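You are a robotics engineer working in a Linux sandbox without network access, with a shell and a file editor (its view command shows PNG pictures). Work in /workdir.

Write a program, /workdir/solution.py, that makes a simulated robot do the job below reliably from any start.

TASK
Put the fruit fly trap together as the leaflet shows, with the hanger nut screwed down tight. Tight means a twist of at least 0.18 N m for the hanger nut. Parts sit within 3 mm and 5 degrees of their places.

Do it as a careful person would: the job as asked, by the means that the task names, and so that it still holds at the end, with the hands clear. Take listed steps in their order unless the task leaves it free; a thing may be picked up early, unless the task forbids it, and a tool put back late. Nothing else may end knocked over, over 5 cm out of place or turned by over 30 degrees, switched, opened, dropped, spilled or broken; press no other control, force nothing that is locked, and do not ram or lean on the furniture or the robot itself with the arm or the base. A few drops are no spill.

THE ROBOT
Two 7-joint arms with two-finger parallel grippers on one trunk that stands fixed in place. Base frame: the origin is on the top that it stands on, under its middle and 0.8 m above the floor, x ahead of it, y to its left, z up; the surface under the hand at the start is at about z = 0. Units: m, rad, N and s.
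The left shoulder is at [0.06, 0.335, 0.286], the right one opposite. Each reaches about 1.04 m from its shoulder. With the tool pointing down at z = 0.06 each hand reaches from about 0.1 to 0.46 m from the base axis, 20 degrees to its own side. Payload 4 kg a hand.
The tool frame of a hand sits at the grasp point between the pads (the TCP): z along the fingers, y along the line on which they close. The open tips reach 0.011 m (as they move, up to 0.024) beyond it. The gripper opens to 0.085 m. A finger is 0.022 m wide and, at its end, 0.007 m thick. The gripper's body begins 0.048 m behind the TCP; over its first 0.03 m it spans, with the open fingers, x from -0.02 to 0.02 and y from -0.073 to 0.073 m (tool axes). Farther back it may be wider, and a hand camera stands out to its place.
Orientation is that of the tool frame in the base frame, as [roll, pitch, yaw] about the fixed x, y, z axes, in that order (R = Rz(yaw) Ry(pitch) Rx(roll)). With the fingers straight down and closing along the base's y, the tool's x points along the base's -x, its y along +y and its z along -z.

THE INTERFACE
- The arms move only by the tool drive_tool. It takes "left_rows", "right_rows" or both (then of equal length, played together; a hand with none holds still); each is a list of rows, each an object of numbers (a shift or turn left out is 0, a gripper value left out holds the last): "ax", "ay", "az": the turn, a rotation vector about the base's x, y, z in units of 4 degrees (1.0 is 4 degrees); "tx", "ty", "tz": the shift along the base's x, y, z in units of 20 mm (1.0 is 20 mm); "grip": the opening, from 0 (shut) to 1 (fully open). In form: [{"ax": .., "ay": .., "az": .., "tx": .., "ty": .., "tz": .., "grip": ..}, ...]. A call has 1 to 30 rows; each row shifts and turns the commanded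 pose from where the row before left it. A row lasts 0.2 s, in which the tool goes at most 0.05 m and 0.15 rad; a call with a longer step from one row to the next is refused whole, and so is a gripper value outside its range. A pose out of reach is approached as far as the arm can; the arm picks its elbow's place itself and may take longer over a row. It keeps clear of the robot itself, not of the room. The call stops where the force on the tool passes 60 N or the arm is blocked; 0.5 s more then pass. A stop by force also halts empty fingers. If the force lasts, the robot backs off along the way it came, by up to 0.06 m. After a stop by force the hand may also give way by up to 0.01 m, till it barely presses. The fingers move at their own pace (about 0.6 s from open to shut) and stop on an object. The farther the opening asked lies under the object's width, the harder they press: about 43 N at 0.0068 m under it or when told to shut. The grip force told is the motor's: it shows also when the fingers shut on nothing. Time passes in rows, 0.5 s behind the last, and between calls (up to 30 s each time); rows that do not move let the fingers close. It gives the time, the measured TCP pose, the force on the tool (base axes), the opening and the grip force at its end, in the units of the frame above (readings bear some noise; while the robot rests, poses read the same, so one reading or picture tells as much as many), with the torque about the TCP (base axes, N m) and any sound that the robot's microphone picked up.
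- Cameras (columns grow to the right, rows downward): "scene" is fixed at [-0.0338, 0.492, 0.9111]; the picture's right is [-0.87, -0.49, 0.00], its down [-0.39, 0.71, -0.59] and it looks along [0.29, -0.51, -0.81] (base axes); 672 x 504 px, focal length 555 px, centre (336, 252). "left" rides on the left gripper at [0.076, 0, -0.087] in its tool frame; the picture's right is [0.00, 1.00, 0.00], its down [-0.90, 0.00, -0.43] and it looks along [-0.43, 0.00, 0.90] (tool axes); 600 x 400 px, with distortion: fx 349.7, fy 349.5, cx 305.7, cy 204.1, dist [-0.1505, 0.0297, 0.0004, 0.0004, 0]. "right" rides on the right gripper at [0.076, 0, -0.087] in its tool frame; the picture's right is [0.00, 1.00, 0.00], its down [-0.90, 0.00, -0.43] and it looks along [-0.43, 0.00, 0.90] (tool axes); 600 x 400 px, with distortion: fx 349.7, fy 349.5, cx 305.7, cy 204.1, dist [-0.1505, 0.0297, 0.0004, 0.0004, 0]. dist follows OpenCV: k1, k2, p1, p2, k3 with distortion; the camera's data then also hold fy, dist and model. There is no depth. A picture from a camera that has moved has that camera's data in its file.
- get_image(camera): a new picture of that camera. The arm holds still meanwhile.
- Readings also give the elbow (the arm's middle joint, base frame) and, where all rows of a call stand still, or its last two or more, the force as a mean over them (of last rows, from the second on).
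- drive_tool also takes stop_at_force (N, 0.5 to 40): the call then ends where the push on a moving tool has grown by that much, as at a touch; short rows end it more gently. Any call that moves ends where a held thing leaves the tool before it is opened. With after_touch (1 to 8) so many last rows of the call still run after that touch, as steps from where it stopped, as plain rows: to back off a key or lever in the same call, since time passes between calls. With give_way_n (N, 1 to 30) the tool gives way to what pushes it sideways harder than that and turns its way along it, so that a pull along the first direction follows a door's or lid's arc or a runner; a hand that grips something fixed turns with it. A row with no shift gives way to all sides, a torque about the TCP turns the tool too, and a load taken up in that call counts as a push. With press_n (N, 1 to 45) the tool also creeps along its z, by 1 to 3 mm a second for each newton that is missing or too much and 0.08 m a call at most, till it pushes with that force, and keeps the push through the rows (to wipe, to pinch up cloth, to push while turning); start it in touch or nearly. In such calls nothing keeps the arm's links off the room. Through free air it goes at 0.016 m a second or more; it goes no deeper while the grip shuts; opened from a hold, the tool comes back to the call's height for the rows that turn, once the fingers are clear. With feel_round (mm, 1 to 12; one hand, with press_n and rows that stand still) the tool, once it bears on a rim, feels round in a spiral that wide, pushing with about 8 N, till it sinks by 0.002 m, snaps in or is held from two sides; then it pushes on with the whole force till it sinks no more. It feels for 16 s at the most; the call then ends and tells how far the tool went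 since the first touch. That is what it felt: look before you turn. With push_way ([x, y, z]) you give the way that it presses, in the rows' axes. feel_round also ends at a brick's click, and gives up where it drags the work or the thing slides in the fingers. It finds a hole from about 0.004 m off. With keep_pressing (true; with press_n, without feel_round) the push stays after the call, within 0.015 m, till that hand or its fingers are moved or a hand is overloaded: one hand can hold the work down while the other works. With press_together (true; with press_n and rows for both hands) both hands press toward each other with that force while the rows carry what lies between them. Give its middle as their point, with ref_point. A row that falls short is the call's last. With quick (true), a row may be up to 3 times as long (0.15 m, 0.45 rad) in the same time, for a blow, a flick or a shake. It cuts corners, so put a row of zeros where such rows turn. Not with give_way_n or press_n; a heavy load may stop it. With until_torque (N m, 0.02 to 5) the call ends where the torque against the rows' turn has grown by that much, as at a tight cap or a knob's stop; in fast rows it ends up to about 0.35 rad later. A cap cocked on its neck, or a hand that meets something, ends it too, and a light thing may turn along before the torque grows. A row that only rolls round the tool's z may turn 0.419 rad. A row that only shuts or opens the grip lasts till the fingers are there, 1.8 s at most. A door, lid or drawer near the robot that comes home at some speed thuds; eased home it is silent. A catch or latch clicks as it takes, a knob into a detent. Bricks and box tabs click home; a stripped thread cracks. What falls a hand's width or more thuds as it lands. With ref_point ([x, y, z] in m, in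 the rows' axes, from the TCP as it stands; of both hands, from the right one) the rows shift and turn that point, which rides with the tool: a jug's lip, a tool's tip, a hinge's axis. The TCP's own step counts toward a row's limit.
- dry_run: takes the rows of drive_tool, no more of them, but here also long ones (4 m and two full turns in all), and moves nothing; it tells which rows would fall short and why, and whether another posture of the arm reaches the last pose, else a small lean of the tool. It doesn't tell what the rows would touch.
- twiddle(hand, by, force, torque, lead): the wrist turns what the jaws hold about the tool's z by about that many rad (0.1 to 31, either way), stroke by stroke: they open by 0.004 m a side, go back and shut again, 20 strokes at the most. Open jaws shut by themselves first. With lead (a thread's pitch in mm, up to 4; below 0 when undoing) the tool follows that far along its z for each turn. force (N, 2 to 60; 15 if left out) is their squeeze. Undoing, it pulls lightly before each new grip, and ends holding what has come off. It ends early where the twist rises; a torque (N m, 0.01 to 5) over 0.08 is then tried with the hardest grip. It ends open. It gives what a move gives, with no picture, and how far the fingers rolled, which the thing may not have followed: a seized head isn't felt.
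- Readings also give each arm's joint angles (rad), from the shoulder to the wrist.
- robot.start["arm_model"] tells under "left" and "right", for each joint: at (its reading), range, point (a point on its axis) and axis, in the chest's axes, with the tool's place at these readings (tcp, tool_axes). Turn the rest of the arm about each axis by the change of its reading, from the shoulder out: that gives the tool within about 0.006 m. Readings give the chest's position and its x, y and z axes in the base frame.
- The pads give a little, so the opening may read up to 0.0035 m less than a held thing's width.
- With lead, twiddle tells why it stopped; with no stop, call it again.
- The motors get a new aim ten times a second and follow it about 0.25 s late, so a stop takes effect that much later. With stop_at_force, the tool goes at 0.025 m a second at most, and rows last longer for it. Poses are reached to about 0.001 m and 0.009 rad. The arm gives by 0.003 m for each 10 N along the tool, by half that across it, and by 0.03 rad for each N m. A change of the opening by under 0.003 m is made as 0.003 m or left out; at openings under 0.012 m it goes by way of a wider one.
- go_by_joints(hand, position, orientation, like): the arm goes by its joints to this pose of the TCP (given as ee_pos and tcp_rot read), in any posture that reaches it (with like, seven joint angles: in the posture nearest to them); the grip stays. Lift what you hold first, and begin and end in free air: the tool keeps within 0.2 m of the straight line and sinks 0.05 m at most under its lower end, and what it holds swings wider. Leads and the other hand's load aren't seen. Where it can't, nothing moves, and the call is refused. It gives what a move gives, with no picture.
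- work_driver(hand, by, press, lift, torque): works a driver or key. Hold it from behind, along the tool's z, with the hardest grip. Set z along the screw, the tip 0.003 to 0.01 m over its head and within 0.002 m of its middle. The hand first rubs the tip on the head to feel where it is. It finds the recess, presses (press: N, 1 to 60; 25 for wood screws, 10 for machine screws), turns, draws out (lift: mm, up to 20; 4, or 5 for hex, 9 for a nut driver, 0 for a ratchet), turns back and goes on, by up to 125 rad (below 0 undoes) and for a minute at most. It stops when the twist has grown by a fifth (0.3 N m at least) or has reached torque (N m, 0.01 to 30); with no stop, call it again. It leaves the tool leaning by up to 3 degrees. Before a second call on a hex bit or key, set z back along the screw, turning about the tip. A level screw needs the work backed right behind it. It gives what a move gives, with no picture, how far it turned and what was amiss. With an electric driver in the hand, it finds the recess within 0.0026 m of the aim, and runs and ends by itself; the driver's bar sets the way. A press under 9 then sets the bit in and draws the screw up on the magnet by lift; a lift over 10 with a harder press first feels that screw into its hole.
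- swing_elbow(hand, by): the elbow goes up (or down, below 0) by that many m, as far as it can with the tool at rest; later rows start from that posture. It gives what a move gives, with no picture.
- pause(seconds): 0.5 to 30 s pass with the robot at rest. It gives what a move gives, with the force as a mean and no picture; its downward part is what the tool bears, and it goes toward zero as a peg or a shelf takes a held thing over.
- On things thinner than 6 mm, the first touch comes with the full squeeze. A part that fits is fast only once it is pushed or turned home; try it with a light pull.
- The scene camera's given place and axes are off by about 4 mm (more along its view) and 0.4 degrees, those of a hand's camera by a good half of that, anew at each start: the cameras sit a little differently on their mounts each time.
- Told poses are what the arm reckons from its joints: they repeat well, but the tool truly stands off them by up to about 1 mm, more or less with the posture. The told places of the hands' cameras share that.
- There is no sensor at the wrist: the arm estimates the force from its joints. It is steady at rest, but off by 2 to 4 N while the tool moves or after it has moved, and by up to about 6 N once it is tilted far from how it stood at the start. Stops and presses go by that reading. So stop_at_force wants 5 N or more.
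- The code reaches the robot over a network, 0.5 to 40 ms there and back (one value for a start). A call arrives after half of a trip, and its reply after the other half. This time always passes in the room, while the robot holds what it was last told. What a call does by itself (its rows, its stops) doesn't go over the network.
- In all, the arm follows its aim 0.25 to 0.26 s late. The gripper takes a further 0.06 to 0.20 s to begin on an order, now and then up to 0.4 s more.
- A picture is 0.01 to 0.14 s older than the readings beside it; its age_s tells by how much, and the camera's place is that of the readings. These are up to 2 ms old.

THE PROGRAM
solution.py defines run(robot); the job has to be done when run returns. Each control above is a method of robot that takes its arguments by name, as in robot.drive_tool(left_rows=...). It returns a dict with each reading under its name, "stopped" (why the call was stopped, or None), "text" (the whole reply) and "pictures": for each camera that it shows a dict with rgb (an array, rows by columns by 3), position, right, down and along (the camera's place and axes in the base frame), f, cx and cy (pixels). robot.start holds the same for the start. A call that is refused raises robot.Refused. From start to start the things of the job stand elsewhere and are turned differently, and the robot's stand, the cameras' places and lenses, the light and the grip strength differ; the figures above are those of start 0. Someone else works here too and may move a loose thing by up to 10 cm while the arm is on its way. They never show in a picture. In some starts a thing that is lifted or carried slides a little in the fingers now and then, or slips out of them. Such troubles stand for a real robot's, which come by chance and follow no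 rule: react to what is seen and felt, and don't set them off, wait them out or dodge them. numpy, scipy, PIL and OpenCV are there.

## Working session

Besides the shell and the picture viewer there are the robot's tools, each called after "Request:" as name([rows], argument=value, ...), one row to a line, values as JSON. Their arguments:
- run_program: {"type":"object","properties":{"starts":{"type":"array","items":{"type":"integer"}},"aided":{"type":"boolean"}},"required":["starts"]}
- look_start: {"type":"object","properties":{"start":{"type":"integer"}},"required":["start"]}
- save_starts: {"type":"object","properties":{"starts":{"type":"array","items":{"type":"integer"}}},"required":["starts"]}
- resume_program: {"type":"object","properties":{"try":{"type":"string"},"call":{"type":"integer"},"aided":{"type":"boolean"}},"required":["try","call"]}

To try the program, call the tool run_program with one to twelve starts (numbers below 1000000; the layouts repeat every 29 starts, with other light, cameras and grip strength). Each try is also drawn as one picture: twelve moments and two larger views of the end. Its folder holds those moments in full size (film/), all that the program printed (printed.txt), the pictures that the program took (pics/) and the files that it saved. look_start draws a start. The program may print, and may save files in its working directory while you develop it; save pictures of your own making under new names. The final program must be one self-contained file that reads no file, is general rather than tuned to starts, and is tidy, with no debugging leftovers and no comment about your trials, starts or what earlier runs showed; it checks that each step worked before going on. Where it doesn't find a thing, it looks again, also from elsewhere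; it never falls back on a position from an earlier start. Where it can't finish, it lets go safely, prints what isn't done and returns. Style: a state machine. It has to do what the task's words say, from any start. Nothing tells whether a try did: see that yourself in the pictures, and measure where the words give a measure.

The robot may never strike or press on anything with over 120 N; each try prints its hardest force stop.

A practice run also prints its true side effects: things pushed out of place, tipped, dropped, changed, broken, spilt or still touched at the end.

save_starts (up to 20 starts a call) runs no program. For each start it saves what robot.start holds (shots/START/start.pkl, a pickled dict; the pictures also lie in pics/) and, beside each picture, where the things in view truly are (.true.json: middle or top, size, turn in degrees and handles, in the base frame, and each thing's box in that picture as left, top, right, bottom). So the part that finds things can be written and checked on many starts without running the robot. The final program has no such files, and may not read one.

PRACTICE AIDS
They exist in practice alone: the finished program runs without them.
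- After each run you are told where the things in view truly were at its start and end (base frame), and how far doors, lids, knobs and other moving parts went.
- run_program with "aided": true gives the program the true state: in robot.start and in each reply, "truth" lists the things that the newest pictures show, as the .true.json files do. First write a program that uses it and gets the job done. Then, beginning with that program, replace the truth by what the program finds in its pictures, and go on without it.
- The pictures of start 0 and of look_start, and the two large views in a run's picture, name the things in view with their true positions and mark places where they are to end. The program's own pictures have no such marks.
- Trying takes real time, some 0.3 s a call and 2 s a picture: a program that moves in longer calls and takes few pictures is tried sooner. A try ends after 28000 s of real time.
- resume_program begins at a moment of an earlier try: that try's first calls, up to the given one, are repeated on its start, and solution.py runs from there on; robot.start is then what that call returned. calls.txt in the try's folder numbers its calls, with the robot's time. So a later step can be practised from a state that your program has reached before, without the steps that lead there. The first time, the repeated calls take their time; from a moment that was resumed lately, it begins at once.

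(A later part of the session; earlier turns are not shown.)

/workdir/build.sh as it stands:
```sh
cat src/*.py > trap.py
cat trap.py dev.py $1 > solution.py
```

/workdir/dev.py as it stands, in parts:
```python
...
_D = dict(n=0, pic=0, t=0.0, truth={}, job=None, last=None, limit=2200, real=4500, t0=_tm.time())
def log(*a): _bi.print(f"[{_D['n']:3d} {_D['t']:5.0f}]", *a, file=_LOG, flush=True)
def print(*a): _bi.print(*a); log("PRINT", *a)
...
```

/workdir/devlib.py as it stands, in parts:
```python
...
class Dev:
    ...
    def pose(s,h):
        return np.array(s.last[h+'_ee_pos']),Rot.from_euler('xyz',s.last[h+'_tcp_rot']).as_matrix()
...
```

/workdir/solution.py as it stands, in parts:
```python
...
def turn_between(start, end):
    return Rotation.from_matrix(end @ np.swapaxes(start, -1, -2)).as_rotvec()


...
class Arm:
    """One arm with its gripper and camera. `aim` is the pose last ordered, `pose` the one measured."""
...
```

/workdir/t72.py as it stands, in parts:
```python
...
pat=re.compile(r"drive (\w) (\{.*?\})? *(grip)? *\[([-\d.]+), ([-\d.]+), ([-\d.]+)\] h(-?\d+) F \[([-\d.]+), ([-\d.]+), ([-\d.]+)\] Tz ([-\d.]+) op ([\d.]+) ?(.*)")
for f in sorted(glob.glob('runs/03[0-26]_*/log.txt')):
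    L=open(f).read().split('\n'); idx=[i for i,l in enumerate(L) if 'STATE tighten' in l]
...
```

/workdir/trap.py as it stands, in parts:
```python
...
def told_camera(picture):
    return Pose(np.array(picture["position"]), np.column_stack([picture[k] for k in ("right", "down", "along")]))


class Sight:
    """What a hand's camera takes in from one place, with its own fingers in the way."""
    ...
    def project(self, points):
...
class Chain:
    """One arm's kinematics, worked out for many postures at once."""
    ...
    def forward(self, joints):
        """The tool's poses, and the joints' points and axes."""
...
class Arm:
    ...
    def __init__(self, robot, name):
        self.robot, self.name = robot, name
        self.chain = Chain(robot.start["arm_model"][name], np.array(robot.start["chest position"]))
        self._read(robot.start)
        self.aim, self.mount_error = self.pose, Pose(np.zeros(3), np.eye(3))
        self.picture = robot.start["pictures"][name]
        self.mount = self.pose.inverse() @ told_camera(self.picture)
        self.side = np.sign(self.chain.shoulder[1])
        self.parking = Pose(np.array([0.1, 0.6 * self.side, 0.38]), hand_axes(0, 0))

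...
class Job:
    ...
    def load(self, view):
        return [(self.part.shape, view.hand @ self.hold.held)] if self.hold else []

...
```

View /workdir/v/in038.png

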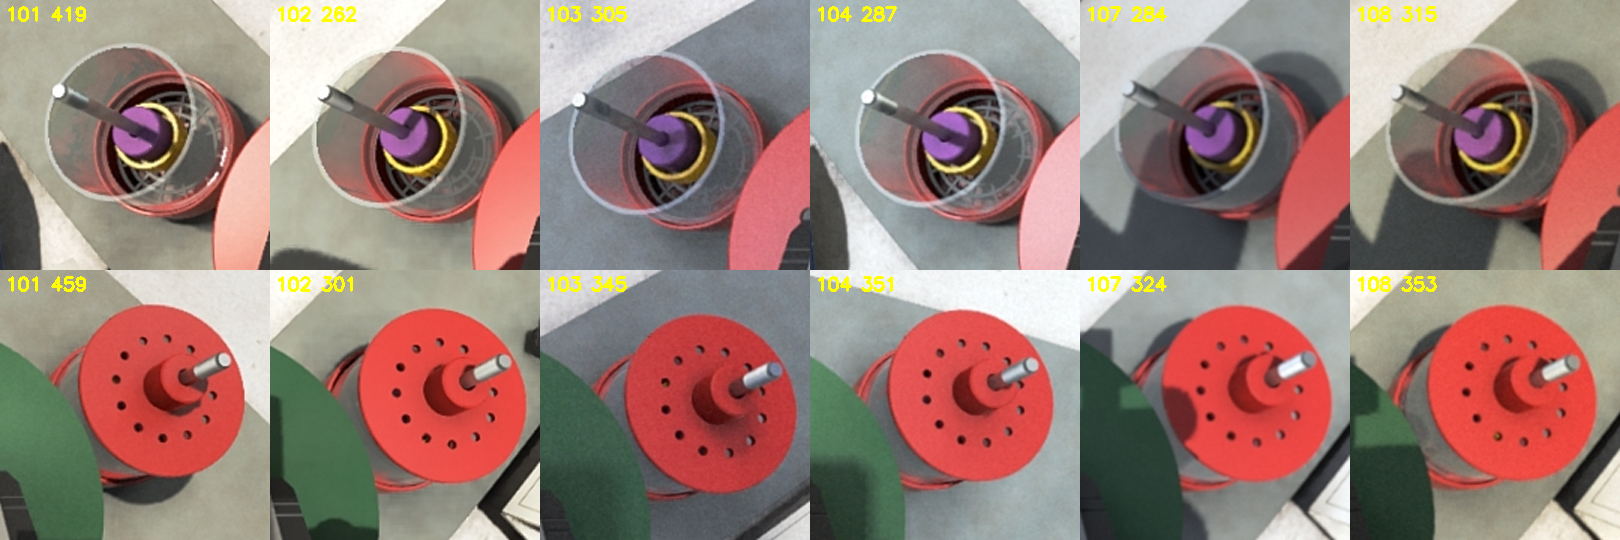

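```bash
cd /workdir; cat > x_ref.py <<'EOF'

_swing = Arm.swing
def _dswing(self, goal, posture):
    q0, p0, n0 = self.joints.copy(), self.aim, _D['n']
    try: _swing(self, goal, posture); bad = False
    except Trouble: bad = True; raise
    finally:
        if _D['n'] > n0 + 1 or bad:
            r3 = lambda v: np.round(v, 3).tolist()
            log('SWING', dict(bad=bad, arm=self.name, q0=r3(q0), like=r3(posture), q1=r3(self.joints), p0=r3(p0.p), goal=r3(goal.p), p1=r3(self.pose.p),
                              left=round(float(np.linalg.norm(turn_between(self.pose.R, goal.R))), 2), op=self.opening))
            if bad: log('TEXT', _D['last']['text'][:500].replace('\n', ' | '))
Arm.swing = _dswing
EOF
sh build.sh x_ref.py; python -c "import ast;ast.parse(open('solution.py').read())"
```

```text
(no output)
```

Request:
run_program(starts=[100,101,102,106,109,110], aided=false)

```text
start 100: the program ran to its end; ended at 1015 s after 472 calls; force stops 0; side effects: none; picture: runs/039_start100/film.png
truly, at the start (base frame, m): strainer disc middle [0.285, -0.245, 0.027], turned -90.0 degrees; lure holder middle [0.194, -0.251, 0.025], turned 0.0 degrees; lure ring middle [0.203, -0.307, 0.031], turned -148.0 degrees; trap sleeve middle [0.232, 0.132, 0.049], turned 130.0 degrees; entry plate middle [0.285, -0.125, 0.031], turned -90.0 degrees; rain shield middle [0.295, 0.268, 0.033], turned -90.0 degrees; hanger nut middle [0.306, 0.364, 0.029], turned 14.0 degrees; sack top middle [0.704, -0.245, 0.332]; trap leaflet middle [0.483, 0.224, 0.167], turned -91.0 degrees; pouch top middle [0.519, -0.107, 0.127]; trap base middle [0.285, 0.005, 0.094], turned -90.0 degrees; worm castings sack middle [0.643, -0.221, 0.106], turned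 -125.0 degrees; mycorrhizae pouch middle [0.459, -0.072, 0.054], turned -121.0 degrees; trap work board middle [0.285, 0.005, 0.008], turned -90.0 degrees; trap leaflet stand middle [0.478, 0.225, 0.017], turned -90.0 degrees; potting scoop middle [0.335, -0.47, 0.021], turned -28.0 degrees
truly, at the end (base frame, m): strainer disc middle [0.294, -0.004, 0.043], turned -85.0 degrees; lure holder middle [0.294, -0.004, 0.065], turned -111.0 degrees; lure ring middle [0.294, -0.004, 0.074], turned -165.0 degrees; trap sleeve middle [0.294, -0.003, 0.079], turned 113.0 degrees; entry plate middle [0.293, -0.002, 0.123], turned -70.0 degrees; rain shield middle [0.293, -0.002, 0.143], turned -106.0 degrees; hanger nut middle [0.294, -0.003, 0.18], turned 91.0 degrees; grow bag rim middle [0.129, 0.586, 0.193]; open grow bag middle [0.129, 0.586, 0.077], turned -90.0 degrees; plant label middle [0.27, -0.615, 0.001], turned -75.0 degrees; ball of twine middle [0.29, -0.78, 0.035], turned -90.0 degrees
strainer disc: in place
lure holder, grasp: the fingers met something on the way down
lure holder: in place
lure ring: in place
sleeve: in place
entry plate: in place
rain shield: in place
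hanger nut: in place
The trap is together and the hanger nut is tight.

start 101: the program ran to its end; ended at 1056 s after 483 calls; force stops 0; side effects: none; picture: runs/039_start101/film.png
truly, at the start (base frame, m): strainer disc middle [0.285, -0.195, 0.027], turned -90.0 degrees; lure holder middle [0.33, -0.288, 0.025], turned -90.0 degrees; lure ring middle [0.158, -0.268, 0.015], turned -90.0 degrees; trap sleeve middle [0.285, 0.183, 0.049], turned -90.0 degrees; entry plate middle [0.278, -0.082, 0.031], turned -73.0 degrees; rain shield middle [0.295, 0.318, 0.033], turned -90.0 degrees; hanger nut middle [0.267, 0.423, 0.029], turned 133.0 degrees; trap leaflet middle [0.483, 0.274, 0.167], turned -91.0 degrees; pouch top middle [0.519, -0.057, 0.127]; sack top middle [0.704, -0.195, 0.332]; trap leaflet stand middle [0.478, 0.275, 0.017], turned -90.0 degrees; mycorrhizae pouch middle [0.459, -0.022, 0.054], turned -121.0 degrees; measuring spoon middle [0.51, 0.106, 0.004], turned -25.0 degrees; trap base middle [0.285, 0.055, 0.094], turned -90.0 degrees; worm castings sack middle [0.643, -0.171, 0.106], turned -125.0 degrees; trap work board middle [0.285, 0.055, 0.008], turned -90.0 degrees
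truly, at the end (base frame, m): strainer disc middle [0.293, 0.05, 0.043], turned -78.0 degrees; trap sleeve middle [0.293, 0.05, 0.079], turned -113.0 degrees; rain shield middle [0.293, 0.05, 0.143], turned -114.0 degrees; hanger nut middle [0.293, 0.05, 0.18], turned -169.0 degrees; grow bag rim middle [0.129, 0.636, 0.193]; open grow bag middle [0.129, 0.636, 0.077], turned -90.0 degrees; ball of twine middle [0.29, -0.73, 0.035], turned -90.0 degrees; plant label middle [0.27, -0.565, 0.001], turned -75.0 degrees; small spray bottle middle [0.27, -0.885, 0.112], turned 110.0 degrees
strainer disc: in place
lure holder: in place
lure ring: in place
sleeve, grasp: it is not between the fingers
sleeve: in place
entry plate: in place
rain shield: in place
hanger nut: in place
The trap is together and the hanger nut is tight.

start 102: the program ran to its end; ended at 1082 s after 497 calls; force stops 0; side effects: none; picture: runs/039_start102/film.png
truly, at the start (base frame, m): strainer disc middle [0.285, -0.245, 0.027], turned -90.0 degrees; lure holder middle [0.193, -0.14, 0.025], turned -37.0 degrees; lure ring middle [0.154, -0.222, 0.015], turned -82.0 degrees; trap sleeve middle [0.226, 0.134, 0.049], turned 177.0 degrees; entry plate middle [0.285, -0.125, 0.031], turned -90.0 degrees; rain shield middle [0.202, 0.327, 0.033], turned -155.0 degrees; hanger nut middle [0.341, 0.158, 0.029], turned 117.0 degrees; measuring jug middle [0.5, -0.66, 0.073], turned -130.0 degrees; potting scoop middle [0.335, -0.47, 0.021], turned -28.0 degrees; pouch top middle [0.519, -0.107, 0.127]; trap leaflet middle [0.483, 0.224, 0.167], turned -91.0 degrees; sack top middle [0.704, -0.245, 0.332]; mycorrhizae pouch middle [0.459, -0.072, 0.054], turned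 -121.0 degrees; worm castings sack middle [0.643, -0.221, 0.106], turned -125.0 degrees; plant label middle [0.27, -0.615, 0.001], turned -75.0 degrees; bottle cap middle [0.833, 0.08, 0.321], turned -87.0 degrees
truly, at the end (base frame, m): strainer disc middle [0.291, -0.004, 0.043], turned 121.0 degrees; lure holder middle [0.29, -0.004, 0.065], turned -98.0 degrees; trap sleeve middle [0.29, -0.004, 0.079], turned 148.0 degrees; rain shield middle [0.29, -0.003, 0.143], turned -81.0 degrees; hanger nut middle [0.29, -0.003, 0.18], turned -132.0 degrees; grow bag rim middle [0.129, 0.586, 0.193]; open grow bag middle [0.129, 0.586, 0.077], turned -90.0 degrees; plant label middle [0.27, -0.615, 0.001], turned -75.0 degrees; ball of twine middle [0.29, -0.78, 0.035], turned -90.0 degrees
strainer disc: in place
lure holder: in place
lure ring: in place
sleeve: in place
entry plate: in place
rain shield, grasp: the right arm was stopped: stopped in row 5 (right hand): the held thing left the tool; the commanded pose is now the measured one
rain shield, grasp: it is not between the fingers
rain shield: in place
hanger nut, set_down: the right arm fell short of its goal
hanger nut, set_down: the right arm fell short of its goal
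hanger nut, set_down: it did not get down to the board
hanger nut: in place
The trap is together and the hanger nut is tight.

start 106: the program ran to its end; ended at 1072 s after 500 calls; force stops 0; side effects: none; picture: runs/039_start106/film.png
truly, at the start (base frame, m): strainer disc middle [0.235, -0.195, 0.027], turned -90.0 degrees; lure holder middle [0.28, -0.288, 0.025], turned -90.0 degrees; lure ring middle [0.193, -0.288, 0.031], turned -90.0 degrees; trap sleeve middle [0.189, 0.187, 0.049], turned -100.0 degrees; entry plate middle [0.198, -0.075, 0.031], turned 33.0 degrees; rain shield middle [0.245, 0.318, 0.033], turned -90.0 degrees; hanger nut middle [0.156, 0.347, 0.029], turned 96.0 degrees; sack top middle [0.654, -0.195, 0.332]; worm castings sack middle [0.593, -0.171, 0.106], turned -125.0 degrees; pouch top middle [0.469, -0.057, 0.127]; trap leaflet middle [0.433, 0.274, 0.167], turned -91.0 degrees; mycorrhizae pouch middle [0.409, -0.022, 0.054], turned -121.0 degrees; trap base middle [0.235, 0.055, 0.094], turned -90.0 degrees; potting scoop middle [0.285, -0.42, 0.021], turned -28.0 degrees; trap work board middle [0.235, 0.055, 0.008], turned -90.0 degrees; trap leaflet stand middle [0.428, 0.275, 0.017], turned -90.0 degrees
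truly, at the end (base frame, m): strainer disc middle [0.244, 0.05, 0.043], turned 125.0 degrees; trap sleeve middle [0.243, 0.049, 0.079], turned -126.0 degrees; rain shield middle [0.243, 0.05, 0.143], turned -117.0 degrees; hanger nut middle [0.243, 0.049, 0.18], turned -120.0 degrees; grow bag rim middle [0.079, 0.636, 0.193]; open grow bag middle [0.079, 0.636, 0.077], turned -90.0 degrees; ball of twine middle [0.24, -0.73, 0.035], turned -90.0 degrees; plant label middle [0.22, -0.565, 0.001], turned -75.0 degrees; small spray bottle middle [0.22, -0.885, 0.112], turned 110.0 degrees; potting scoop middle [0.285, -0.42, 0.021], turned -28.0 degrees
strainer disc: in place
lure holder: in place
lure ring, grasp: it is not between the fingers
lure ring: in place
sleeve: in place
entry plate: in place
rain shield: in place
hanger nut, approach: the right arm fell short of its goal
hanger nut: in place
The trap is together and the hanger nut is tight.

start 109: the program ran to its end; ended at 1025 s after 467 calls; force stops 0; side effects: none; picture: runs/039_start109/film.png
truly, at the start (base frame, m): strainer disc middle [0.235, -0.245, 0.027], turned -90.0 degrees; lure holder middle [0.244, -0.35, 0.025], turned -94.0 degrees; lure ring middle [0.151, -0.202, 0.031], turned 11.0 degrees; entry plate middle [0.235, -0.125, 0.031], turned -90.0 degrees; sack top middle [0.654, -0.245, 0.332]; pouch top middle [0.469, -0.107, 0.127]; worm castings sack middle [0.593, -0.221, 0.106], turned -125.0 degrees; trap leaflet middle [0.433, 0.224, 0.167], turned -91.0 degrees; mycorrhizae pouch middle [0.409, -0.072, 0.054], turned -121.0 degrees; trap base middle [0.235, 0.005, 0.094], turned -90.0 degrees; full water bottle middle [0.783, 0.08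, 0.163], turned -87.0 degrees; trap work board middle [0.235, 0.005, 0.008], turned -90.0 degrees; potting scoop middle [0.285, -0.47, 0.021], turned -28.0 degrees; part-used water bottle middle [0.802, -0.09, 0.163], turned -122.0 degrees; mulch bucket middle [0.755, -0.575, 0.185], turned -115.0 degrees; measuring jug middle [0.45, -0.66, 0.073], turned -130.0 degrees
truly, at the end (base frame, m): strainer disc middle [0.239, 0.003, 0.043], turned 169.0 degrees; lure holder middle [0.239, 0.003, 0.065], turned 168.0 degrees; lure ring middle [0.239, 0.003, 0.074], turned -41.0 degrees; trap sleeve middle [0.239, 0.003, 0.079], turned -88.0 degrees; entry plate middle [0.239, 0.003, 0.123], turned -98.0 degrees; rain shield middle [0.238, 0.003, 0.143], turned -98.0 degrees; hanger nut middle [0.239, 0.003, 0.18], turned 168.0 degrees; grow bag rim middle [0.079, 0.586, 0.193]; open grow bag middle [0.079, 0.586, 0.077], turned -90.0 degrees; plant label middle [0.22, -0.615, 0.001], turned -75.0 degrees; ball of twine middle [0.24, -0.78, 0.035], turned -90.0 degrees; potting scoop middle [0.285, -0.47, 0.021], turned -28.0 degrees
strainer disc: in place
lure holder: in place
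lure ring: in place
sleeve: in place
entry plate: in place
rain shield: in place
hanger nut, set_down: the right arm fell short of its goal
hanger nut, set_down: the right arm fell short of its goal
hanger nut: in place
The trap is together and the hanger nut is tight.

start 110: the program ran to its end; ended at 1150 s after 528 calls; force stops 0; side effects: none; picture: runs/039_start110/film.png
truly, at the start (base frame, m): strainer disc middle [0.285, -0.195, 0.027], turned -90.0 degrees; lure holder middle [0.33, -0.288, 0.025], turned -90.0 degrees; lure ring middle [0.273, -0.271, 0.031], turned -43.0 degrees; trap sleeve middle [0.266, 0.171, 0.049], turned 97.0 degrees; entry plate middle [0.285, -0.075, 0.031], turned -90.0 degrees; rain shield middle [0.295, 0.318, 0.033], turned -90.0 degrees; hanger nut middle [0.22, 0.43, 0.029], turned 62.0 degrees; sack top middle [0.704, -0.195, 0.332]; trap leaflet middle [0.483, 0.274, 0.167], turned -91.0 degrees; pouch top middle [0.519, -0.057, 0.127]; worm castings sack middle [0.643, -0.171, 0.106], turned -125.0 degrees; trap leaflet stand middle [0.478, 0.275, 0.017], turned -90.0 degrees; mycorrhizae pouch middle [0.459, -0.022, 0.054], turned -121.0 degrees; trap base middle [0.285, 0.055, 0.094], turned -90.0 degrees; potting scoop middle [0.335, -0.42, 0.021], turned -28.0 degrees; trap work board middle [0.285, 0.055, 0.008], turned -90.0 degrees
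truly, at the end (base frame, m): strainer disc middle [0.291, 0.051, 0.043], turned 125.0 degrees; lure holder middle [0.291, 0.051, 0.065], turned -80.0 degrees; lure ring middle [0.291, 0.051, 0.074], turned -48.0 degrees; trap sleeve middle [0.291, 0.052, 0.079], turned 90.0 degrees; entry plate middle [0.291, 0.051, 0.123], turned -97.0 degrees; rain shield middle [0.291, 0.051, 0.143], turned -97.0 degrees; hanger nut middle [0.291, 0.051, 0.18], turned -24.0 degrees; grow bag rim middle [0.129, 0.636, 0.193]; open grow bag middle [0.129, 0.636, 0.077], turned -90.0 degrees; ball of twine middle [0.29, -0.73, 0.035], turned -90.0 degrees; plant label middle [0.27, -0.565, 0.001], turned -75.0 degrees; small spray bottle middle [0.27, -0.885, 0.112], turned 110.0 degrees
strainer disc: in place
lure holder: in place
lure ring: in place
sleeve: in place
entry plate, grasp: it is not between the fingers
entry plate: in place
rain shield: in place
hanger nut, set_down: the left arm fell short of its goal
hanger nut, set_down: the left arm fell short of its goal
hanger nut, set_down: the left arm fell short of its goal
hanger nut: in place
The trap is together and the hanger nut is tight.
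```

```bash
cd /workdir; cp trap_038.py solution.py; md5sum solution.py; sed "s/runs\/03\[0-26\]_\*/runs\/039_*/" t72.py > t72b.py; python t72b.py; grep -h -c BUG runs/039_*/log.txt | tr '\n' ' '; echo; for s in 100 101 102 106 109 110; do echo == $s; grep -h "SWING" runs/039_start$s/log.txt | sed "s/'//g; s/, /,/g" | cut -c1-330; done
```

```text
c70bd8c92563821106b5008d6cb2872d  solution.py
039_100 l n12 L-0.06±0.10   [dz0.0 h-78 T13 26 47 56 op0111 d5]
039_101 l n11 L0.14±0.06   [dz1.9 h-135 T 4 25 35 37 op0011 d7]   [dz0.0 h22 T28 34 48 39 op0111 d5]
039_102 l n12 L0.10±0.07   [dz0.5 h-79 T 6 35 45 42 op0111 d4]   [dz0.0 h-122 T18 69 79 66 op0123 d8]
039_106 l n12 L-0.08±0.07   [dz0.6 h-79 T26 37 30 37 op0111 d5]   [dz0.0 h-110 T14 58 71 59 op1123 d8]
039_109 l n12 L0.00±0.06   [dz0.0 h-1 T11 27 34 35 op0222 d5]
039_110 l n12 L0.09±0.09   [dz3.4 h31 T 2  7 15 15 op0000 d1]   [dz-0.1 h9 T 4  8 15 13 op0000 d3]   [dz0.0 h-14 T44 55 73 61 op1111 d6]
0 0 0 0 0 0 
== 100
[356   728] SWING {bad: False,arm: left,q0: [0.691,0.363,-0.024,1.663,-0.033,1.587,-0.941],like: [1.983,0.598,0.242,1.603,0.801,1.299,-2.132],q1: [1.813,0.597,-0.028,1.595,0.915,1.398,-2.222],p0: [0.272,0.13,0.265],goal: [0.181,-0.144,0.265],p1: [0.18,-0.145,0.265],left: 0.0,op: 0.0277}
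== 101
== 102
[ 75   191] SWING {bad: False,arm: right,q0: [1.075,0.25,0.389,1.716,0.138,1.703,-1.201],like: [-0.2,0.36,-0.552,1.844,-0.303,1.425,2.366],q1: [0.157,0.311,-0.077,1.857,-0.41,1.482,2.522],p0: [0.271,-0.203,0.315],goal: [0.276,-0.152,0.265],p1: [0.277,-0.151,0.264],left: 0.01,op: 0.0201}
[357   745] SWING {bad: True,arm: right,q0: [1.346,0.873,0.134,0.749,0.309,1.758,0.787],like: [1.876,0.646,0.284,1.226,0.775,1.621,-1.279],q1: [1.574,0.801,0.337,0.895,0.368,1.698,0.18],p0: [0.323,0.18,0.265],goal: [0.228,0.159,0.365],p1: [0.292,0.173,0.298],left: 1.23,op: 0.0277}
[361   749] SWING {bad: True,arm: right,q0: [1.574,0.803,0.335,0.895,0.368,1.698,0.182],like: [1.757,0.659,0.288,1.122,0.776,1.565,-0.847],q1: [1.574,0.803,0.335,0.895,0.368,1.698,0.182],p0: [0.292,0.173,0.298],goal: [0.284,0.183,0.381],p1: [0.292,0.173,0.298],left: 0.95,op: 0.0277}
== 106
[ 75   206] SWING {bad: False,arm: right,q0: [1.246,0.262,0.415,1.698,0.031,1.738,-1.323],like: [0.033,0.268,-0.439,1.945,-0.431,1.349,2.321],q1: [0.354,0.243,-0.038,1.953,-0.496,1.4,2.424],p0: [0.223,-0.153,0.315],goal: [0.225,-0.102,0.265],p1: [0.227,-0.102,0.264],left: 0.0,op: 0.02}
[179   401] SWING {bad: False,arm: right,q0: [1.23,0.593,0.218,1.309,0.026,1.74,-1.368],like: [0.036,0.269,-0.438,1.943,-0.431,1.349,2.319],q1: [-0.028,0.274,-0.508,1.95,-0.421,1.337,2.304],p0: [0.26,-0.0,0.265],goal: [0.226,-0.101,0.265],p1: [0.225,-0.103,0.265],left: 0.01,op: 0.0296}
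[310   622] SWING {bad: True,arm: right,q0: [0.546,-0.019,-0.185,2.131,-0.501,1.105,1.868],like: [-1.39,-0.099,0.033,1.718,0.003,1.523,1.423],q1: [0.81,-0.784,0.333,2.232,0.028,1.501,0.806],p0: [0.16,-0.06,0.265],goal: [0.1,-0.6,0.38],p1: [0.133,-0.3,0.316],left: 1.38,op: 0.0437}
== 109
[ 76   212] SWING {bad: False,arm: right,q0: [0.974,0.284,0.471,1.712,-0.038,1.784,-1.377],like: [-0.175,0.244,-0.516,1.986,-0.369,1.392,2.413],q1: [0.204,0.208,-0.063,1.998,-0.433,1.435,2.515],p0: [0.245,-0.204,0.315],goal: [0.226,-0.151,0.265],p1: [0.226,-0.149,0.264],left: 0.01,op: 0.0192}
[116   299] SWING {bad: False,arm: right,q0: [0.878,0.236,0.527,1.936,0.07,1.545,-1.258],like: [-0.173,0.244,-0.516,1.986,-0.369,1.392,2.412],q1: [0.283,0.201,0.035,2.002,-0.442,1.449,2.536],p0: [0.251,-0.28,0.265],goal: [0.226,-0.15,0.265],p1: [0.225,-0.151,0.265],left: 0.01,op: 0.042}
[333   692] SWING {bad: True,arm: right,q0: [1.211,0.586,0.019,1.054,-0.073,1.761,-1.443],like: [2.089,0.727,0.26,1.546,0.881,1.423,-2.251],q1: [1.546,0.686,0.117,1.018,0.258,1.803,-1.698],p0: [0.209,0.113,0.315],goal: [0.152,0.156,0.265],p1: [0.188,0.128,0.297],left: 0.88,op: 0.0275}
[337   696] SWING {bad: True,arm: right,q0: [1.546,0.686,0.117,1.018,0.258,1.803,-1.698],like: [2.029,0.676,0.249,1.643,1.082,1.171,-2.203],q1: [1.546,0.686,0.117,1.018,0.258,1.803,-1.698],p0: [0.188,0.128,0.297],goal: [0.18,0.214,0.265],p1: [0.188,0.128,0.297],left: 1.03,op: 0.0275}
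== 110
[378   793] SWING {bad: True,arm: left,q0: [1.492,0.677,0.154,1.189,0.239,1.765,-1.431],like: [2.062,0.77,0.345,1.471,0.719,1.549,-2.255],q1: [1.595,0.7,0.218,1.197,0.29,1.756,-1.529],p0: [0.214,-0.071,0.265],goal: [0.171,-0.114,0.265],p1: [0.209,-0.077,0.265],left: 0.81,op: 0.0275}
[382   797] SWING {bad: True,arm: left,q0: [1.595,0.698,0.218,1.197,0.29,1.756,-1.529],like: [2.054,0.67,0.245,1.669,1.087,1.191,-2.231],q1: [1.595,0.698,0.218,1.197,0.29,1.756,-1.529],p0: [0.209,-0.077,0.265],goal: [0.171,-0.204,0.265],p1: [0.209,-0.077,0.265],left: 1.04,op: 0.0275}
[386   801] SWING {bad: True,arm: left,q0: [1.595,0.698,0.218,1.197,0.29,1.756,-1.529],like: [1.961,0.721,0.265,1.562,0.955,1.326,-2.207],q1: [1.595,0.698,0.218,1.197,0.29,1.756,-1.529],p0: [0.209,-0.077,0.265],goal: [0.219,-0.171,0.265],p1: [0.209,-0.077,0.265],left: 0.9,op: 0.0275}
```

```bash
cd /workdir; grep -h "TEXT" runs/039_*/log.txt | cut -c1-420 | head -10; echo; grep -B12 -A3 "did not get down" runs/039_start102/log.txt | cut -c1-200; echo; grep -B6 -A6 "met something" runs/039_start100/log.txt | cut -c1-200
```

```text
[357   745] TEXT t: 745.3 | left_ee_pos: [0.0998, 0.5999, 0.3797] | left_tcp_rot: [3.138, -0.002, -0.003] | left_contact_force: [1.8, 0.8, 0.4] | left_torque: [-0.06, 0.43, 0.16] | left_opening: 0.0436 | left_finger_force: 0.0 | left_joint angles: [-1.323, -0.099, 0.096, 1.717, 0.007, 1.525, 1.422] | left_elbow: [0.0449, 0.2921, 0.7048] | right_ee_pos: [0.2916, 0.1726, 0.2983] | right_tcp_rot: [2.56, 0.3, 1.393] | ri
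[361   749] TEXT t: 749.0 | left_ee_pos: [0.0998, 0.5999, 0.3797] | left_tcp_rot: [3.138, -0.002, -0.003] | left_contact_force: [1.8, 0.8, 0.4] | left_torque: [-0.08, 0.44, 0.17] | left_opening: 0.0436 | left_finger_force: 0.0 | left_joint angles: [-1.323, -0.099, 0.096, 1.719, 0.007, 1.525, 1.422] | left_elbow: [0.0451, 0.291, 0.7049] | right_ee_pos: [0.2918, 0.1727, 0.2978] | right_tcp_rot: [2.56, 0.302, 1.393] | r
[310   622] TEXT t: 621.6 | left_ee_pos: [0.1002, 0.6001, 0.38] | left_tcp_rot: [-3.14, -0.003, -0.002] | left_contact_force: [0.4, 0.4, 0.4] | left_torque: [-0.09, 0.03, -0.07] | left_opening: 0.0851 | left_finger_force: 0.0 | left_joint angles: [-1.278, -0.105, 0.134, 1.721, 0.01, 1.52, 1.414] | left_elbow: [0.0419, 0.291, 0.704] | right_ee_pos: [0.133, -0.3003, 0.3163] | right_tcp_rot: [-3.114, -0.259, 1.352] | ri
[333   692] TEXT t: 692.2 | left_ee_pos: [0.1, 0.5998, 0.3802] | left_tcp_rot: [3.138, -0.004, -0.002] | left_contact_force: [2.0, 0.4, 1.4] | left_torque: [-0.05, 0.27, -0.05] | left_opening: 0.0853 | left_finger_force: 0.1 | left_joint angles: [-1.29, -0.101, 0.126, 1.719, 0.009, 1.525, 1.415] | left_elbow: [0.0429, 0.2921, 0.705] | right_ee_pos: [0.1884, 0.128, 0.2971] | right_tcp_rot: [2.817, -0.374, -0.207] | ri
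[337   696] TEXT t: 695.9 | left_ee_pos: [0.1, 0.5998, 0.3802] | left_tcp_rot: [3.138, -0.004, -0.002] | left_contact_force: [2.1, 0.5, 1.6] | left_torque: [-0.07, 0.27, -0.06] | left_opening: 0.0853 | left_finger_force: 0.1 | left_joint angles: [-1.29, -0.101, 0.126, 1.719, 0.009, 1.525, 1.415] | left_elbow: [0.0429, 0.2921, 0.705] | right_ee_pos: [0.1884, 0.1281, 0.2972] | right_tcp_rot: [2.817, -0.374, -0.207] | r
[378   793] TEXT t: 793.0 | left_ee_pos: [0.2086, -0.0769, 0.2647] | left_tcp_rot: [-2.6, -0.393, 0.009] | left_contact_force: [0.0, 2.4, 0.6] | left_torque: [-0.48, 0.03, 0.11] | left_opening: 0.0275 | left_finger_force: 37.9 | left_joint angles: [1.595, 0.7, 0.218, 1.197, 0.29, 1.756, -1.529] | left_elbow: [0.0592, 0.058, 0.6071] | left hand out of reach, approached as far as the arm can: row 2 (row 2: the arm woul
[382   797] TEXT t: 796.9 | left_ee_pos: [0.2086, -0.0768, 0.2648] | left_tcp_rot: [-2.6, -0.393, 0.009] | left_contact_force: [0.0, 2.5, 0.6] | left_torque: [-0.49, 0.02, 0.1] | left_opening: 0.0275 | left_finger_force: 37.4 | left_joint angles: [1.595, 0.698, 0.218, 1.197, 0.29, 1.756, -1.529] | left_elbow: [0.0592, 0.058, 0.6071] | left hand out of reach, approached as far as the arm can: row 1 (row 1: the arm wou
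[386   801] TEXT t: 800.9 | left_ee_pos: [0.2086, -0.0768, 0.2648] | left_tcp_rot: [-2.6, -0.393, 0.009] | left_contact_force: [-0.1, 2.5, 0.6] | left_torque: [-0.5, 0.01, 0.1] | left_opening: 0.0275 | left_finger_force: 37.7 | left_joint angles: [1.595, 0.698, 0.218, 1.197, 0.29, 1.756, -1.529] | left_elbow: [0.0592, 0.058, 0.6071] | left hand out of reach, approached as far as the arm can: row 1 (row 1: the arm wou

[361   749] SWING {'bad': True, 'arm': 'right', 'q0': [1.574, 0.803, 0.335, 0.895, 0.368, 1.698, 0.182], 'like': [1.757, 0.659, 0.288, 1.122, 0.776, 1.565, -0.847], 'q1': [1.574, 0.803, 0.335, 0.895, 
[361   749] TEXT t: 749.0 | left_ee_pos: [0.0998, 0.5999, 0.3797] | left_tcp_rot: [3.138, -0.002, -0.003] | left_contact_force: [1.8, 0.8, 0.4] | left_torque: [-0.08, 0.44, 0.17] | left_opening: 0.043
[361   749] PRINT hanger nut, set_down: the right arm fell short of its goal
[361   749] STATE recover hanger nut right 64 cost 2.1 cpu 124 real 1009 board 
[362   750] STATE set_down hanger nut right 64 cost 2.1 cpu 124 real 1010 board 
[363   750]   fit in_the_hand [76] hanger nut sup 0.68 [301.9, 148.8, 280.6] t85.5 
[364   757]    go_by r   [255.3, -191.3, 281.6] h107 F [3.1, 0.4, -2.4] Tz 0.3 op 0.0277 
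[365   761]    go_by r   [269.4, -201.5, 264.8] h120 F [0.3, -1.2, -1.8] Tz 0.06 op 0.0277 
[367   768]    drive r {'stop_at_force': 12}  [269.4, -201.7, 140.0] h120 F [1.1, -1.6, 0.1] Tz 0.09 op 0.0277 
[368   768]   fit in_the_hand [77] hanger nut sup 0.66 [260.7, -188.1, 115.3] t0.7 
[370   774]    drive r {'stop_at_force': 6}  [245.6, -162.2, 56.4] h120 F [2.3, -1.1, 1.0] Tz 0.49 op 0.005 stopped in row 20 (right hand): the held thing left the tool; the commanded pose is now the 
[371   775]    drive r {'stop_at_force': 6}  [245.8, -162.6, 56.3] h120 F [2.8, -1.7, 1.4] Tz 0.46 op 0.005 stopped in row 2 (right hand): the force on the tool changed by as much as was asked; the co
[371   775] PRINT hanger nut, set_down: it did not get down to the board
[371   775] STATE recover hanger nut right 64 cost 2.2 cpu 127 real 1060 board 
[373   776]    drive r  grip [245.8, -162.5, 56.3] h120 F [2.3, -0.7, -0.6] Tz 0.46 op 0.0429 
[374   779] STATE locate hanger nut right 64 cost 2.2 cpu 127 real 1065 board 

[ 98   241]   search [22, 23] lure holder sup 0.96 [193.4, -252.8, 25.2] t0 
[ 98   241] STATE grasp lure holder right 37 cost 1.1 cpu 47 real 317 board 
[ 99   245]    drive r  grip [252.8, -212.0, 162.6] h-105 F [0.3, -0.7, -1.1] Tz -0.02 op 0.0605 
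[101   249]    drive r {'stop_at_force': 6}  [204.0, -212.7, 86.3] h-105 F [1.1, -0.7, -0.3] Tz -0.08 op 0.0605 
[102   252]    drive r {'stop_at_force': 6}  [197.4, -238.7, 50.5] h-105 F [0.7, 0.4, -1.0] Tz -0.02 op 0.0605 stopped in row 11 (right hand): the force on the tool changed by as much as was asked; th
[103   253]    drive r {'stop_at_force': 6}  [196.2, -240.4, 49.2] h-105 F [1.2, 0.7, 0.5] Tz -0.14 op 0.0605 stopped in row 3 (right hand): the force on the tool changed by as much as was asked; the 
[103   253] PRINT lure holder, grasp: the fingers met something on the way down
[103   253] STATE recover lure holder right 37 cost 1.1 cpu 47 real 331 board 
[105   254]    drive r  grip [196.2, -240.2, 49.2] h-105 F [0.8, 0.5, 0.3] Tz -0.13 op 0.0605 
[107   258] STATE approach lure holder right 37 cost 1.1 cpu 47 real 338 board [288.4, 5.3]
[108   261]    go_by r   [222.6, -224.1, 264.6] h-135 F [-0.3, 0.2, -0.7] Tz -0.02 op 0.0605 
[110   267]    drive r {'stop_at_force': 12}  [222.0, -224.1, 142.1] h-135 F [1.4, 0.4, 0.2] Tz 0.15 op 0.0605 
[111   268]    drive r  grip [222.0, -224.1, 142.1] h-135 F [1.4, 0.2, 0.0] Tz 0.12 op 0.0851 
```

```bash
cd /workdir; export OMP_NUM_THREADS=1; cat > t92.py <<'EOF'
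import glob,pickle,numpy as np,trap as T
st=pickle.load(open('shots/0/start.pkl','rb')); C={h:T.Chain(st['arm_model'][h],np.array(st['chest position'])) for h in ('left','right')}
def near(c,q):
    P=c.forward(np.atleast_2d(q))[1]; seg=np.linspace(P[:,3],P[:,5],15); d=np.linalg.norm(seg[...,:2],axis=-1); i=np.unravel_index(d.argmin(),d.shape); return '%3.0f@%s'%(d.min()*1e3,(seg[i]*1e3).round().astype(int).tolist())
for f in sorted(glob.glob('runs/039_*/log.txt')):
    for l in open(f):
        if 'SWING' in l:
            d=eval(l[l.index('{'):]); c=C[d['arm']]; q0,q1,lk=(np.array(d[k]) for k in ('q0','q1','like'))
            print(f[14:17],d['arm'][0],'BAD' if d['bad'] else 'ok ','from',near(c,q0),'like',near(c,lk),'path',near(c,np.linspace(q0,lk,20)),'got',near(c,q1))
EOF
python t92.py; sed -n 1,60p t8.py | cut -c1-260; grep -rhoE "the arm would[^)]*\)" runs/0*/log.txt runs/0*/printed.txt 2>/dev/null | sort | uniq -c | head
```

```text
100 l ok  from 297@[193, 225, 669] like  46@[-46, 0, 555] path   4@[-2, -3, 563] got  22@[-19, 12, 569]
102 r ok  from 259@[164, -200, 668] like 417@[201, -365, 681] path 259@[164, -200, 668] got 367@[188, -315, 687]
102 r BAD from 138@[137, -16, 556] like  15@[-15, 1, 596] path   8@[7, -4, 595] got  70@[65, -26, 577]
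102 r BAD from  70@[65, -26, 577] like  23@[21, -8, 605] path  23@[21, -8, 605] got  70@[65, -26, 577]
106 r ok  from 228@[172, -149, 651] like 371@[200, -313, 667] path 228@[172, -149, 651] got 339@[157, -300, 694]
106 r ok  from 180@[155, -91, 627] like 371@[200, -312, 667] path 180@[155, -91, 627] got 377@[201, -319, 666]
106 r BAD from 285@[195, -208, 591] like 294@[47, -290, 705] path 285@[195, -208, 591] got 400@[124, -380, 616]
109 r ok  from 269@[133, -234, 689] like 386@[172, -346, 682] path 269@[133, -234, 689] got 350@[146, -318, 698]
109 r ok  from 287@[130, -256, 694] like 386@[173, -345, 682] path 287@[130, -256, 694] got 343@[142, -312, 698]
109 r BAD from 178@[163, -72, 633] like  90@[-89, -15, 543] path   9@[-3, 9, 569] got  79@[77, -19, 605]
109 r BAD from  79@[77, -19, 605] like  65@[-65, -7, 539] path  10@[2, -9, 583] got  79@[77, -19, 605]
110 l BAD from  98@[95, 25, 600] like  80@[-79, 13, 547] path   5@[-4, -4, 566] got  68@[66, 16, 593]
110 l BAD from  68@[66, 16, 593] like  73@[-71, 14, 538] path   9@[-6, -6, 565] got  68@[66, 16, 593]
110 l BAD from  68@[66, 16, 593] like  46@[-46, 0, 544] path   3@[2, 2, 569] got  68@[66, 16, 593]
from vt import *
import time,sys,types
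def truth(s):
    T={}
    for f in glob.glob(f'shots/{s}/pics/*.true.json'): T.update({t['name']:t for t in json.load(open(f))['things']})
    return T
def world(s,rng):
    T=truth(s); st=pickle.load(open(f'shots/{s}/start.pkl','rb')); rb=types.SimpleNamespace(start=st)
    arms=[Arm(rb,'left'),Arm(rb,'right')]; b=Bench(); b.board=np.array((T.get('trap work board') or T.get('trap base') or {'centre':[.235,.005]})['centre'][:2])
    b.things['base']=(BASE.shape,Pose(np.r_[b.board,.015],np.eye(3)))
    for n,p in PT.items():
        if n in T and p is not BASE:
            t=T[n]; c=np.array(t['centre'])
            R=euler('ZYZ',rng.uniform(0,360),90,rng.uniform(0,180)) if t['tilt'] and p is NUT else euler('ZY',t['yaw']-90,90) if t['tilt']==90 else euler('ZY',180,t['tilt']) if t['tilt'] else np.eye(3)
            b.things[p.name]=(p.shape,Pose(c-R[:,2]*p.shape.height/2,R))
    return arms,b,Planner(arms,b)
def d(c): return f"{c.cost:.1f} {c.arm.name[0]} g{c.grip.lean if c.grip else ''} h{heading_of(c.hand.R):.0f}" if c.cost<np.inf else 'NONE'
if __name__=='__main__':
  for s in range(int(sys.argv[1]),int(sys.argv[2])):
    arms,b,P=world(s,np.random.default_rng(s)); o=f'{s}:'; t0=time.time()
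    for p in ORDER:
        if p.name not in b.things: continue
        pose=b.things[p.name][1]; o+=' | '+p.name.split()[-1][:3]
        for k in range(4):
            c=P.pickup(p,pose); o+=' '+d(c)
            if c.cost==np.inf: break
            if c.grip in p.grips and P.at_rod(c.arm,p,c.grip,c.held).cost<np.inf: break
            e=P.set_down(c.arm,p,c.grip,c.held)
            if e.cost==np.inf: o+=' NOSPOT'; break
            pose=e.hand@c.held; o+=f' >({pose.p[0]:.2f},{pose.p[1]:.2f},t{pose.tilt():.0f})'
        del b.things[p.name]
    print(o,f'{time.time()-t0:.0f}s',flush=True)
      1 the arm would meet the other arm; short by 0.004 m and 0.0 rad; no clear posture reaches the last pose from here)
      1 the arm would meet the other arm; short by 0.006 m and 0.0 rad; no clear posture reaches the last pose from here)
      2 the arm would meet the other arm; short by 0.007 m and 0.0 rad; no clear posture reaches the last pose from here)
      1 the arm would meet the other arm; short by 0.007 m and 0.105 rad)
      1 the arm would meet the other arm; short by 0.008 m and 0.07 rad)
      1 the arm would meet the other arm; short by 0.012 m and 0.122 rad)
      1 the arm would meet the robot's body; short by 0.003 m and 0.0 rad; no clear posture reaches the last pose from here)
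      3 the arm would meet the robot's body; short by 0.004 m and 0.0 rad; no clear posture reaches the last pose from here)
      1 the arm would meet the robot's body; short by 0.005 m and 0.0 rad; no clear posture reaches the last pose from here)
      1 the arm would meet the robot's body; short by 0.005 m and 0.017 rad; no clear posture reaches the last pose from here)
```

```bash
cd /workdir; cat > t93.py <<'EOF'
import json,cv2,numpy as np,trap as T
out=[]
for f in ('shots/0/pics/000_scene.png','shots/23/pics/000_scene.png'):
    j=json.load(open(f[:-4]+'.json')); im=cv2.imread(f); j['rgb']=im; cam=T.told_camera(j); v=T.Sight(j,cam,cam,.085)
    for z in np.arange(0,.81,.1):
        p=v.project(np.array([[0,0,z]]))[0].astype(int); cv2.circle(im,tuple(p.tolist()),3,(0,0,255),-1); cv2.putText(im,'%.1f'%z,tuple((p+(6,8)).tolist()),0,.45,(0,0,255),1)
    print(cam.p); out.append(im)
cv2.imwrite('v/a.png',np.hstack(out))
EOF
python t93.py
```

```text
[-0.0338  0.492   0.9111]
[-0.1105 -0.3983  0.8826]
```

View /workdir/v/a.png

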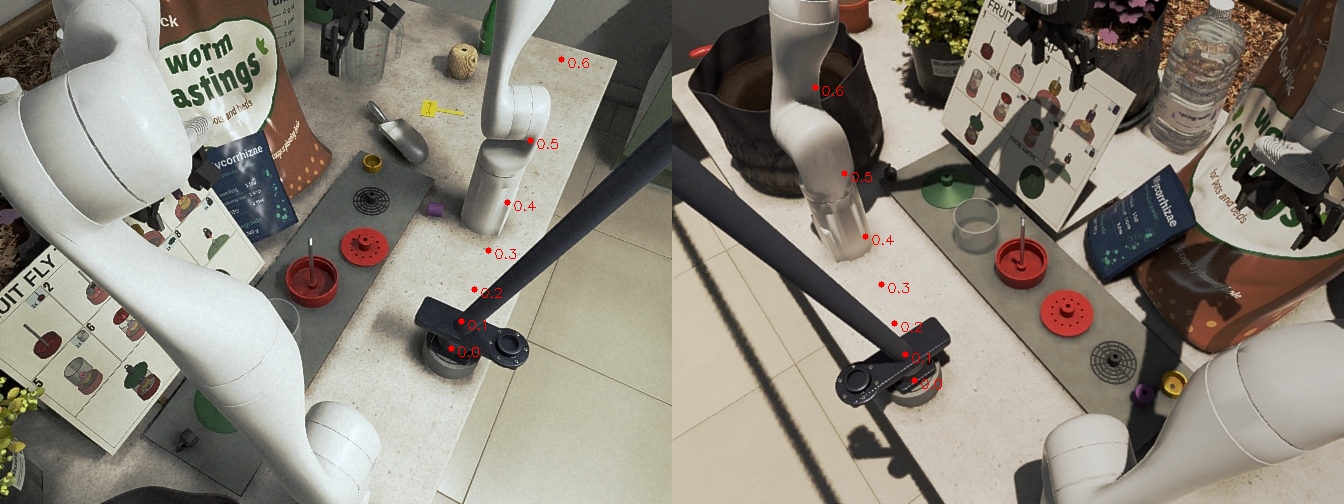

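```bash
cd /workdir; export OMP_NUM_THREADS=1; head -5 vt.py | cut -c1-200; (timeout 500 python t8.py 0 15 > t8_old_a.txt 2>&1 &); timeout 500 python t8.py 15 29 > t8_old_b.txt 2>&1; sleep 15; cat t8_old_a.txt t8_old_b.txt > t8_old.txt; wc -l t8_old.txt; grep -c NONE t8_old.txt
```

```text
import pickle,cv2,numpy as np,json,glob
from trap import *
CAM=Pose(np.array([0.076,0,-0.087]),np.column_stack([[0,1,0],[-0.9026,0,-0.4305],[-0.4305,0,0.9026]]))
def mkview(p,opening=0.085,err=np.zeros(6)):
    cam=Pose(np.array(p['position']),np.column_stack([p[k] for k in ('right','down','along')]))
29 t8_old.txt
0
```

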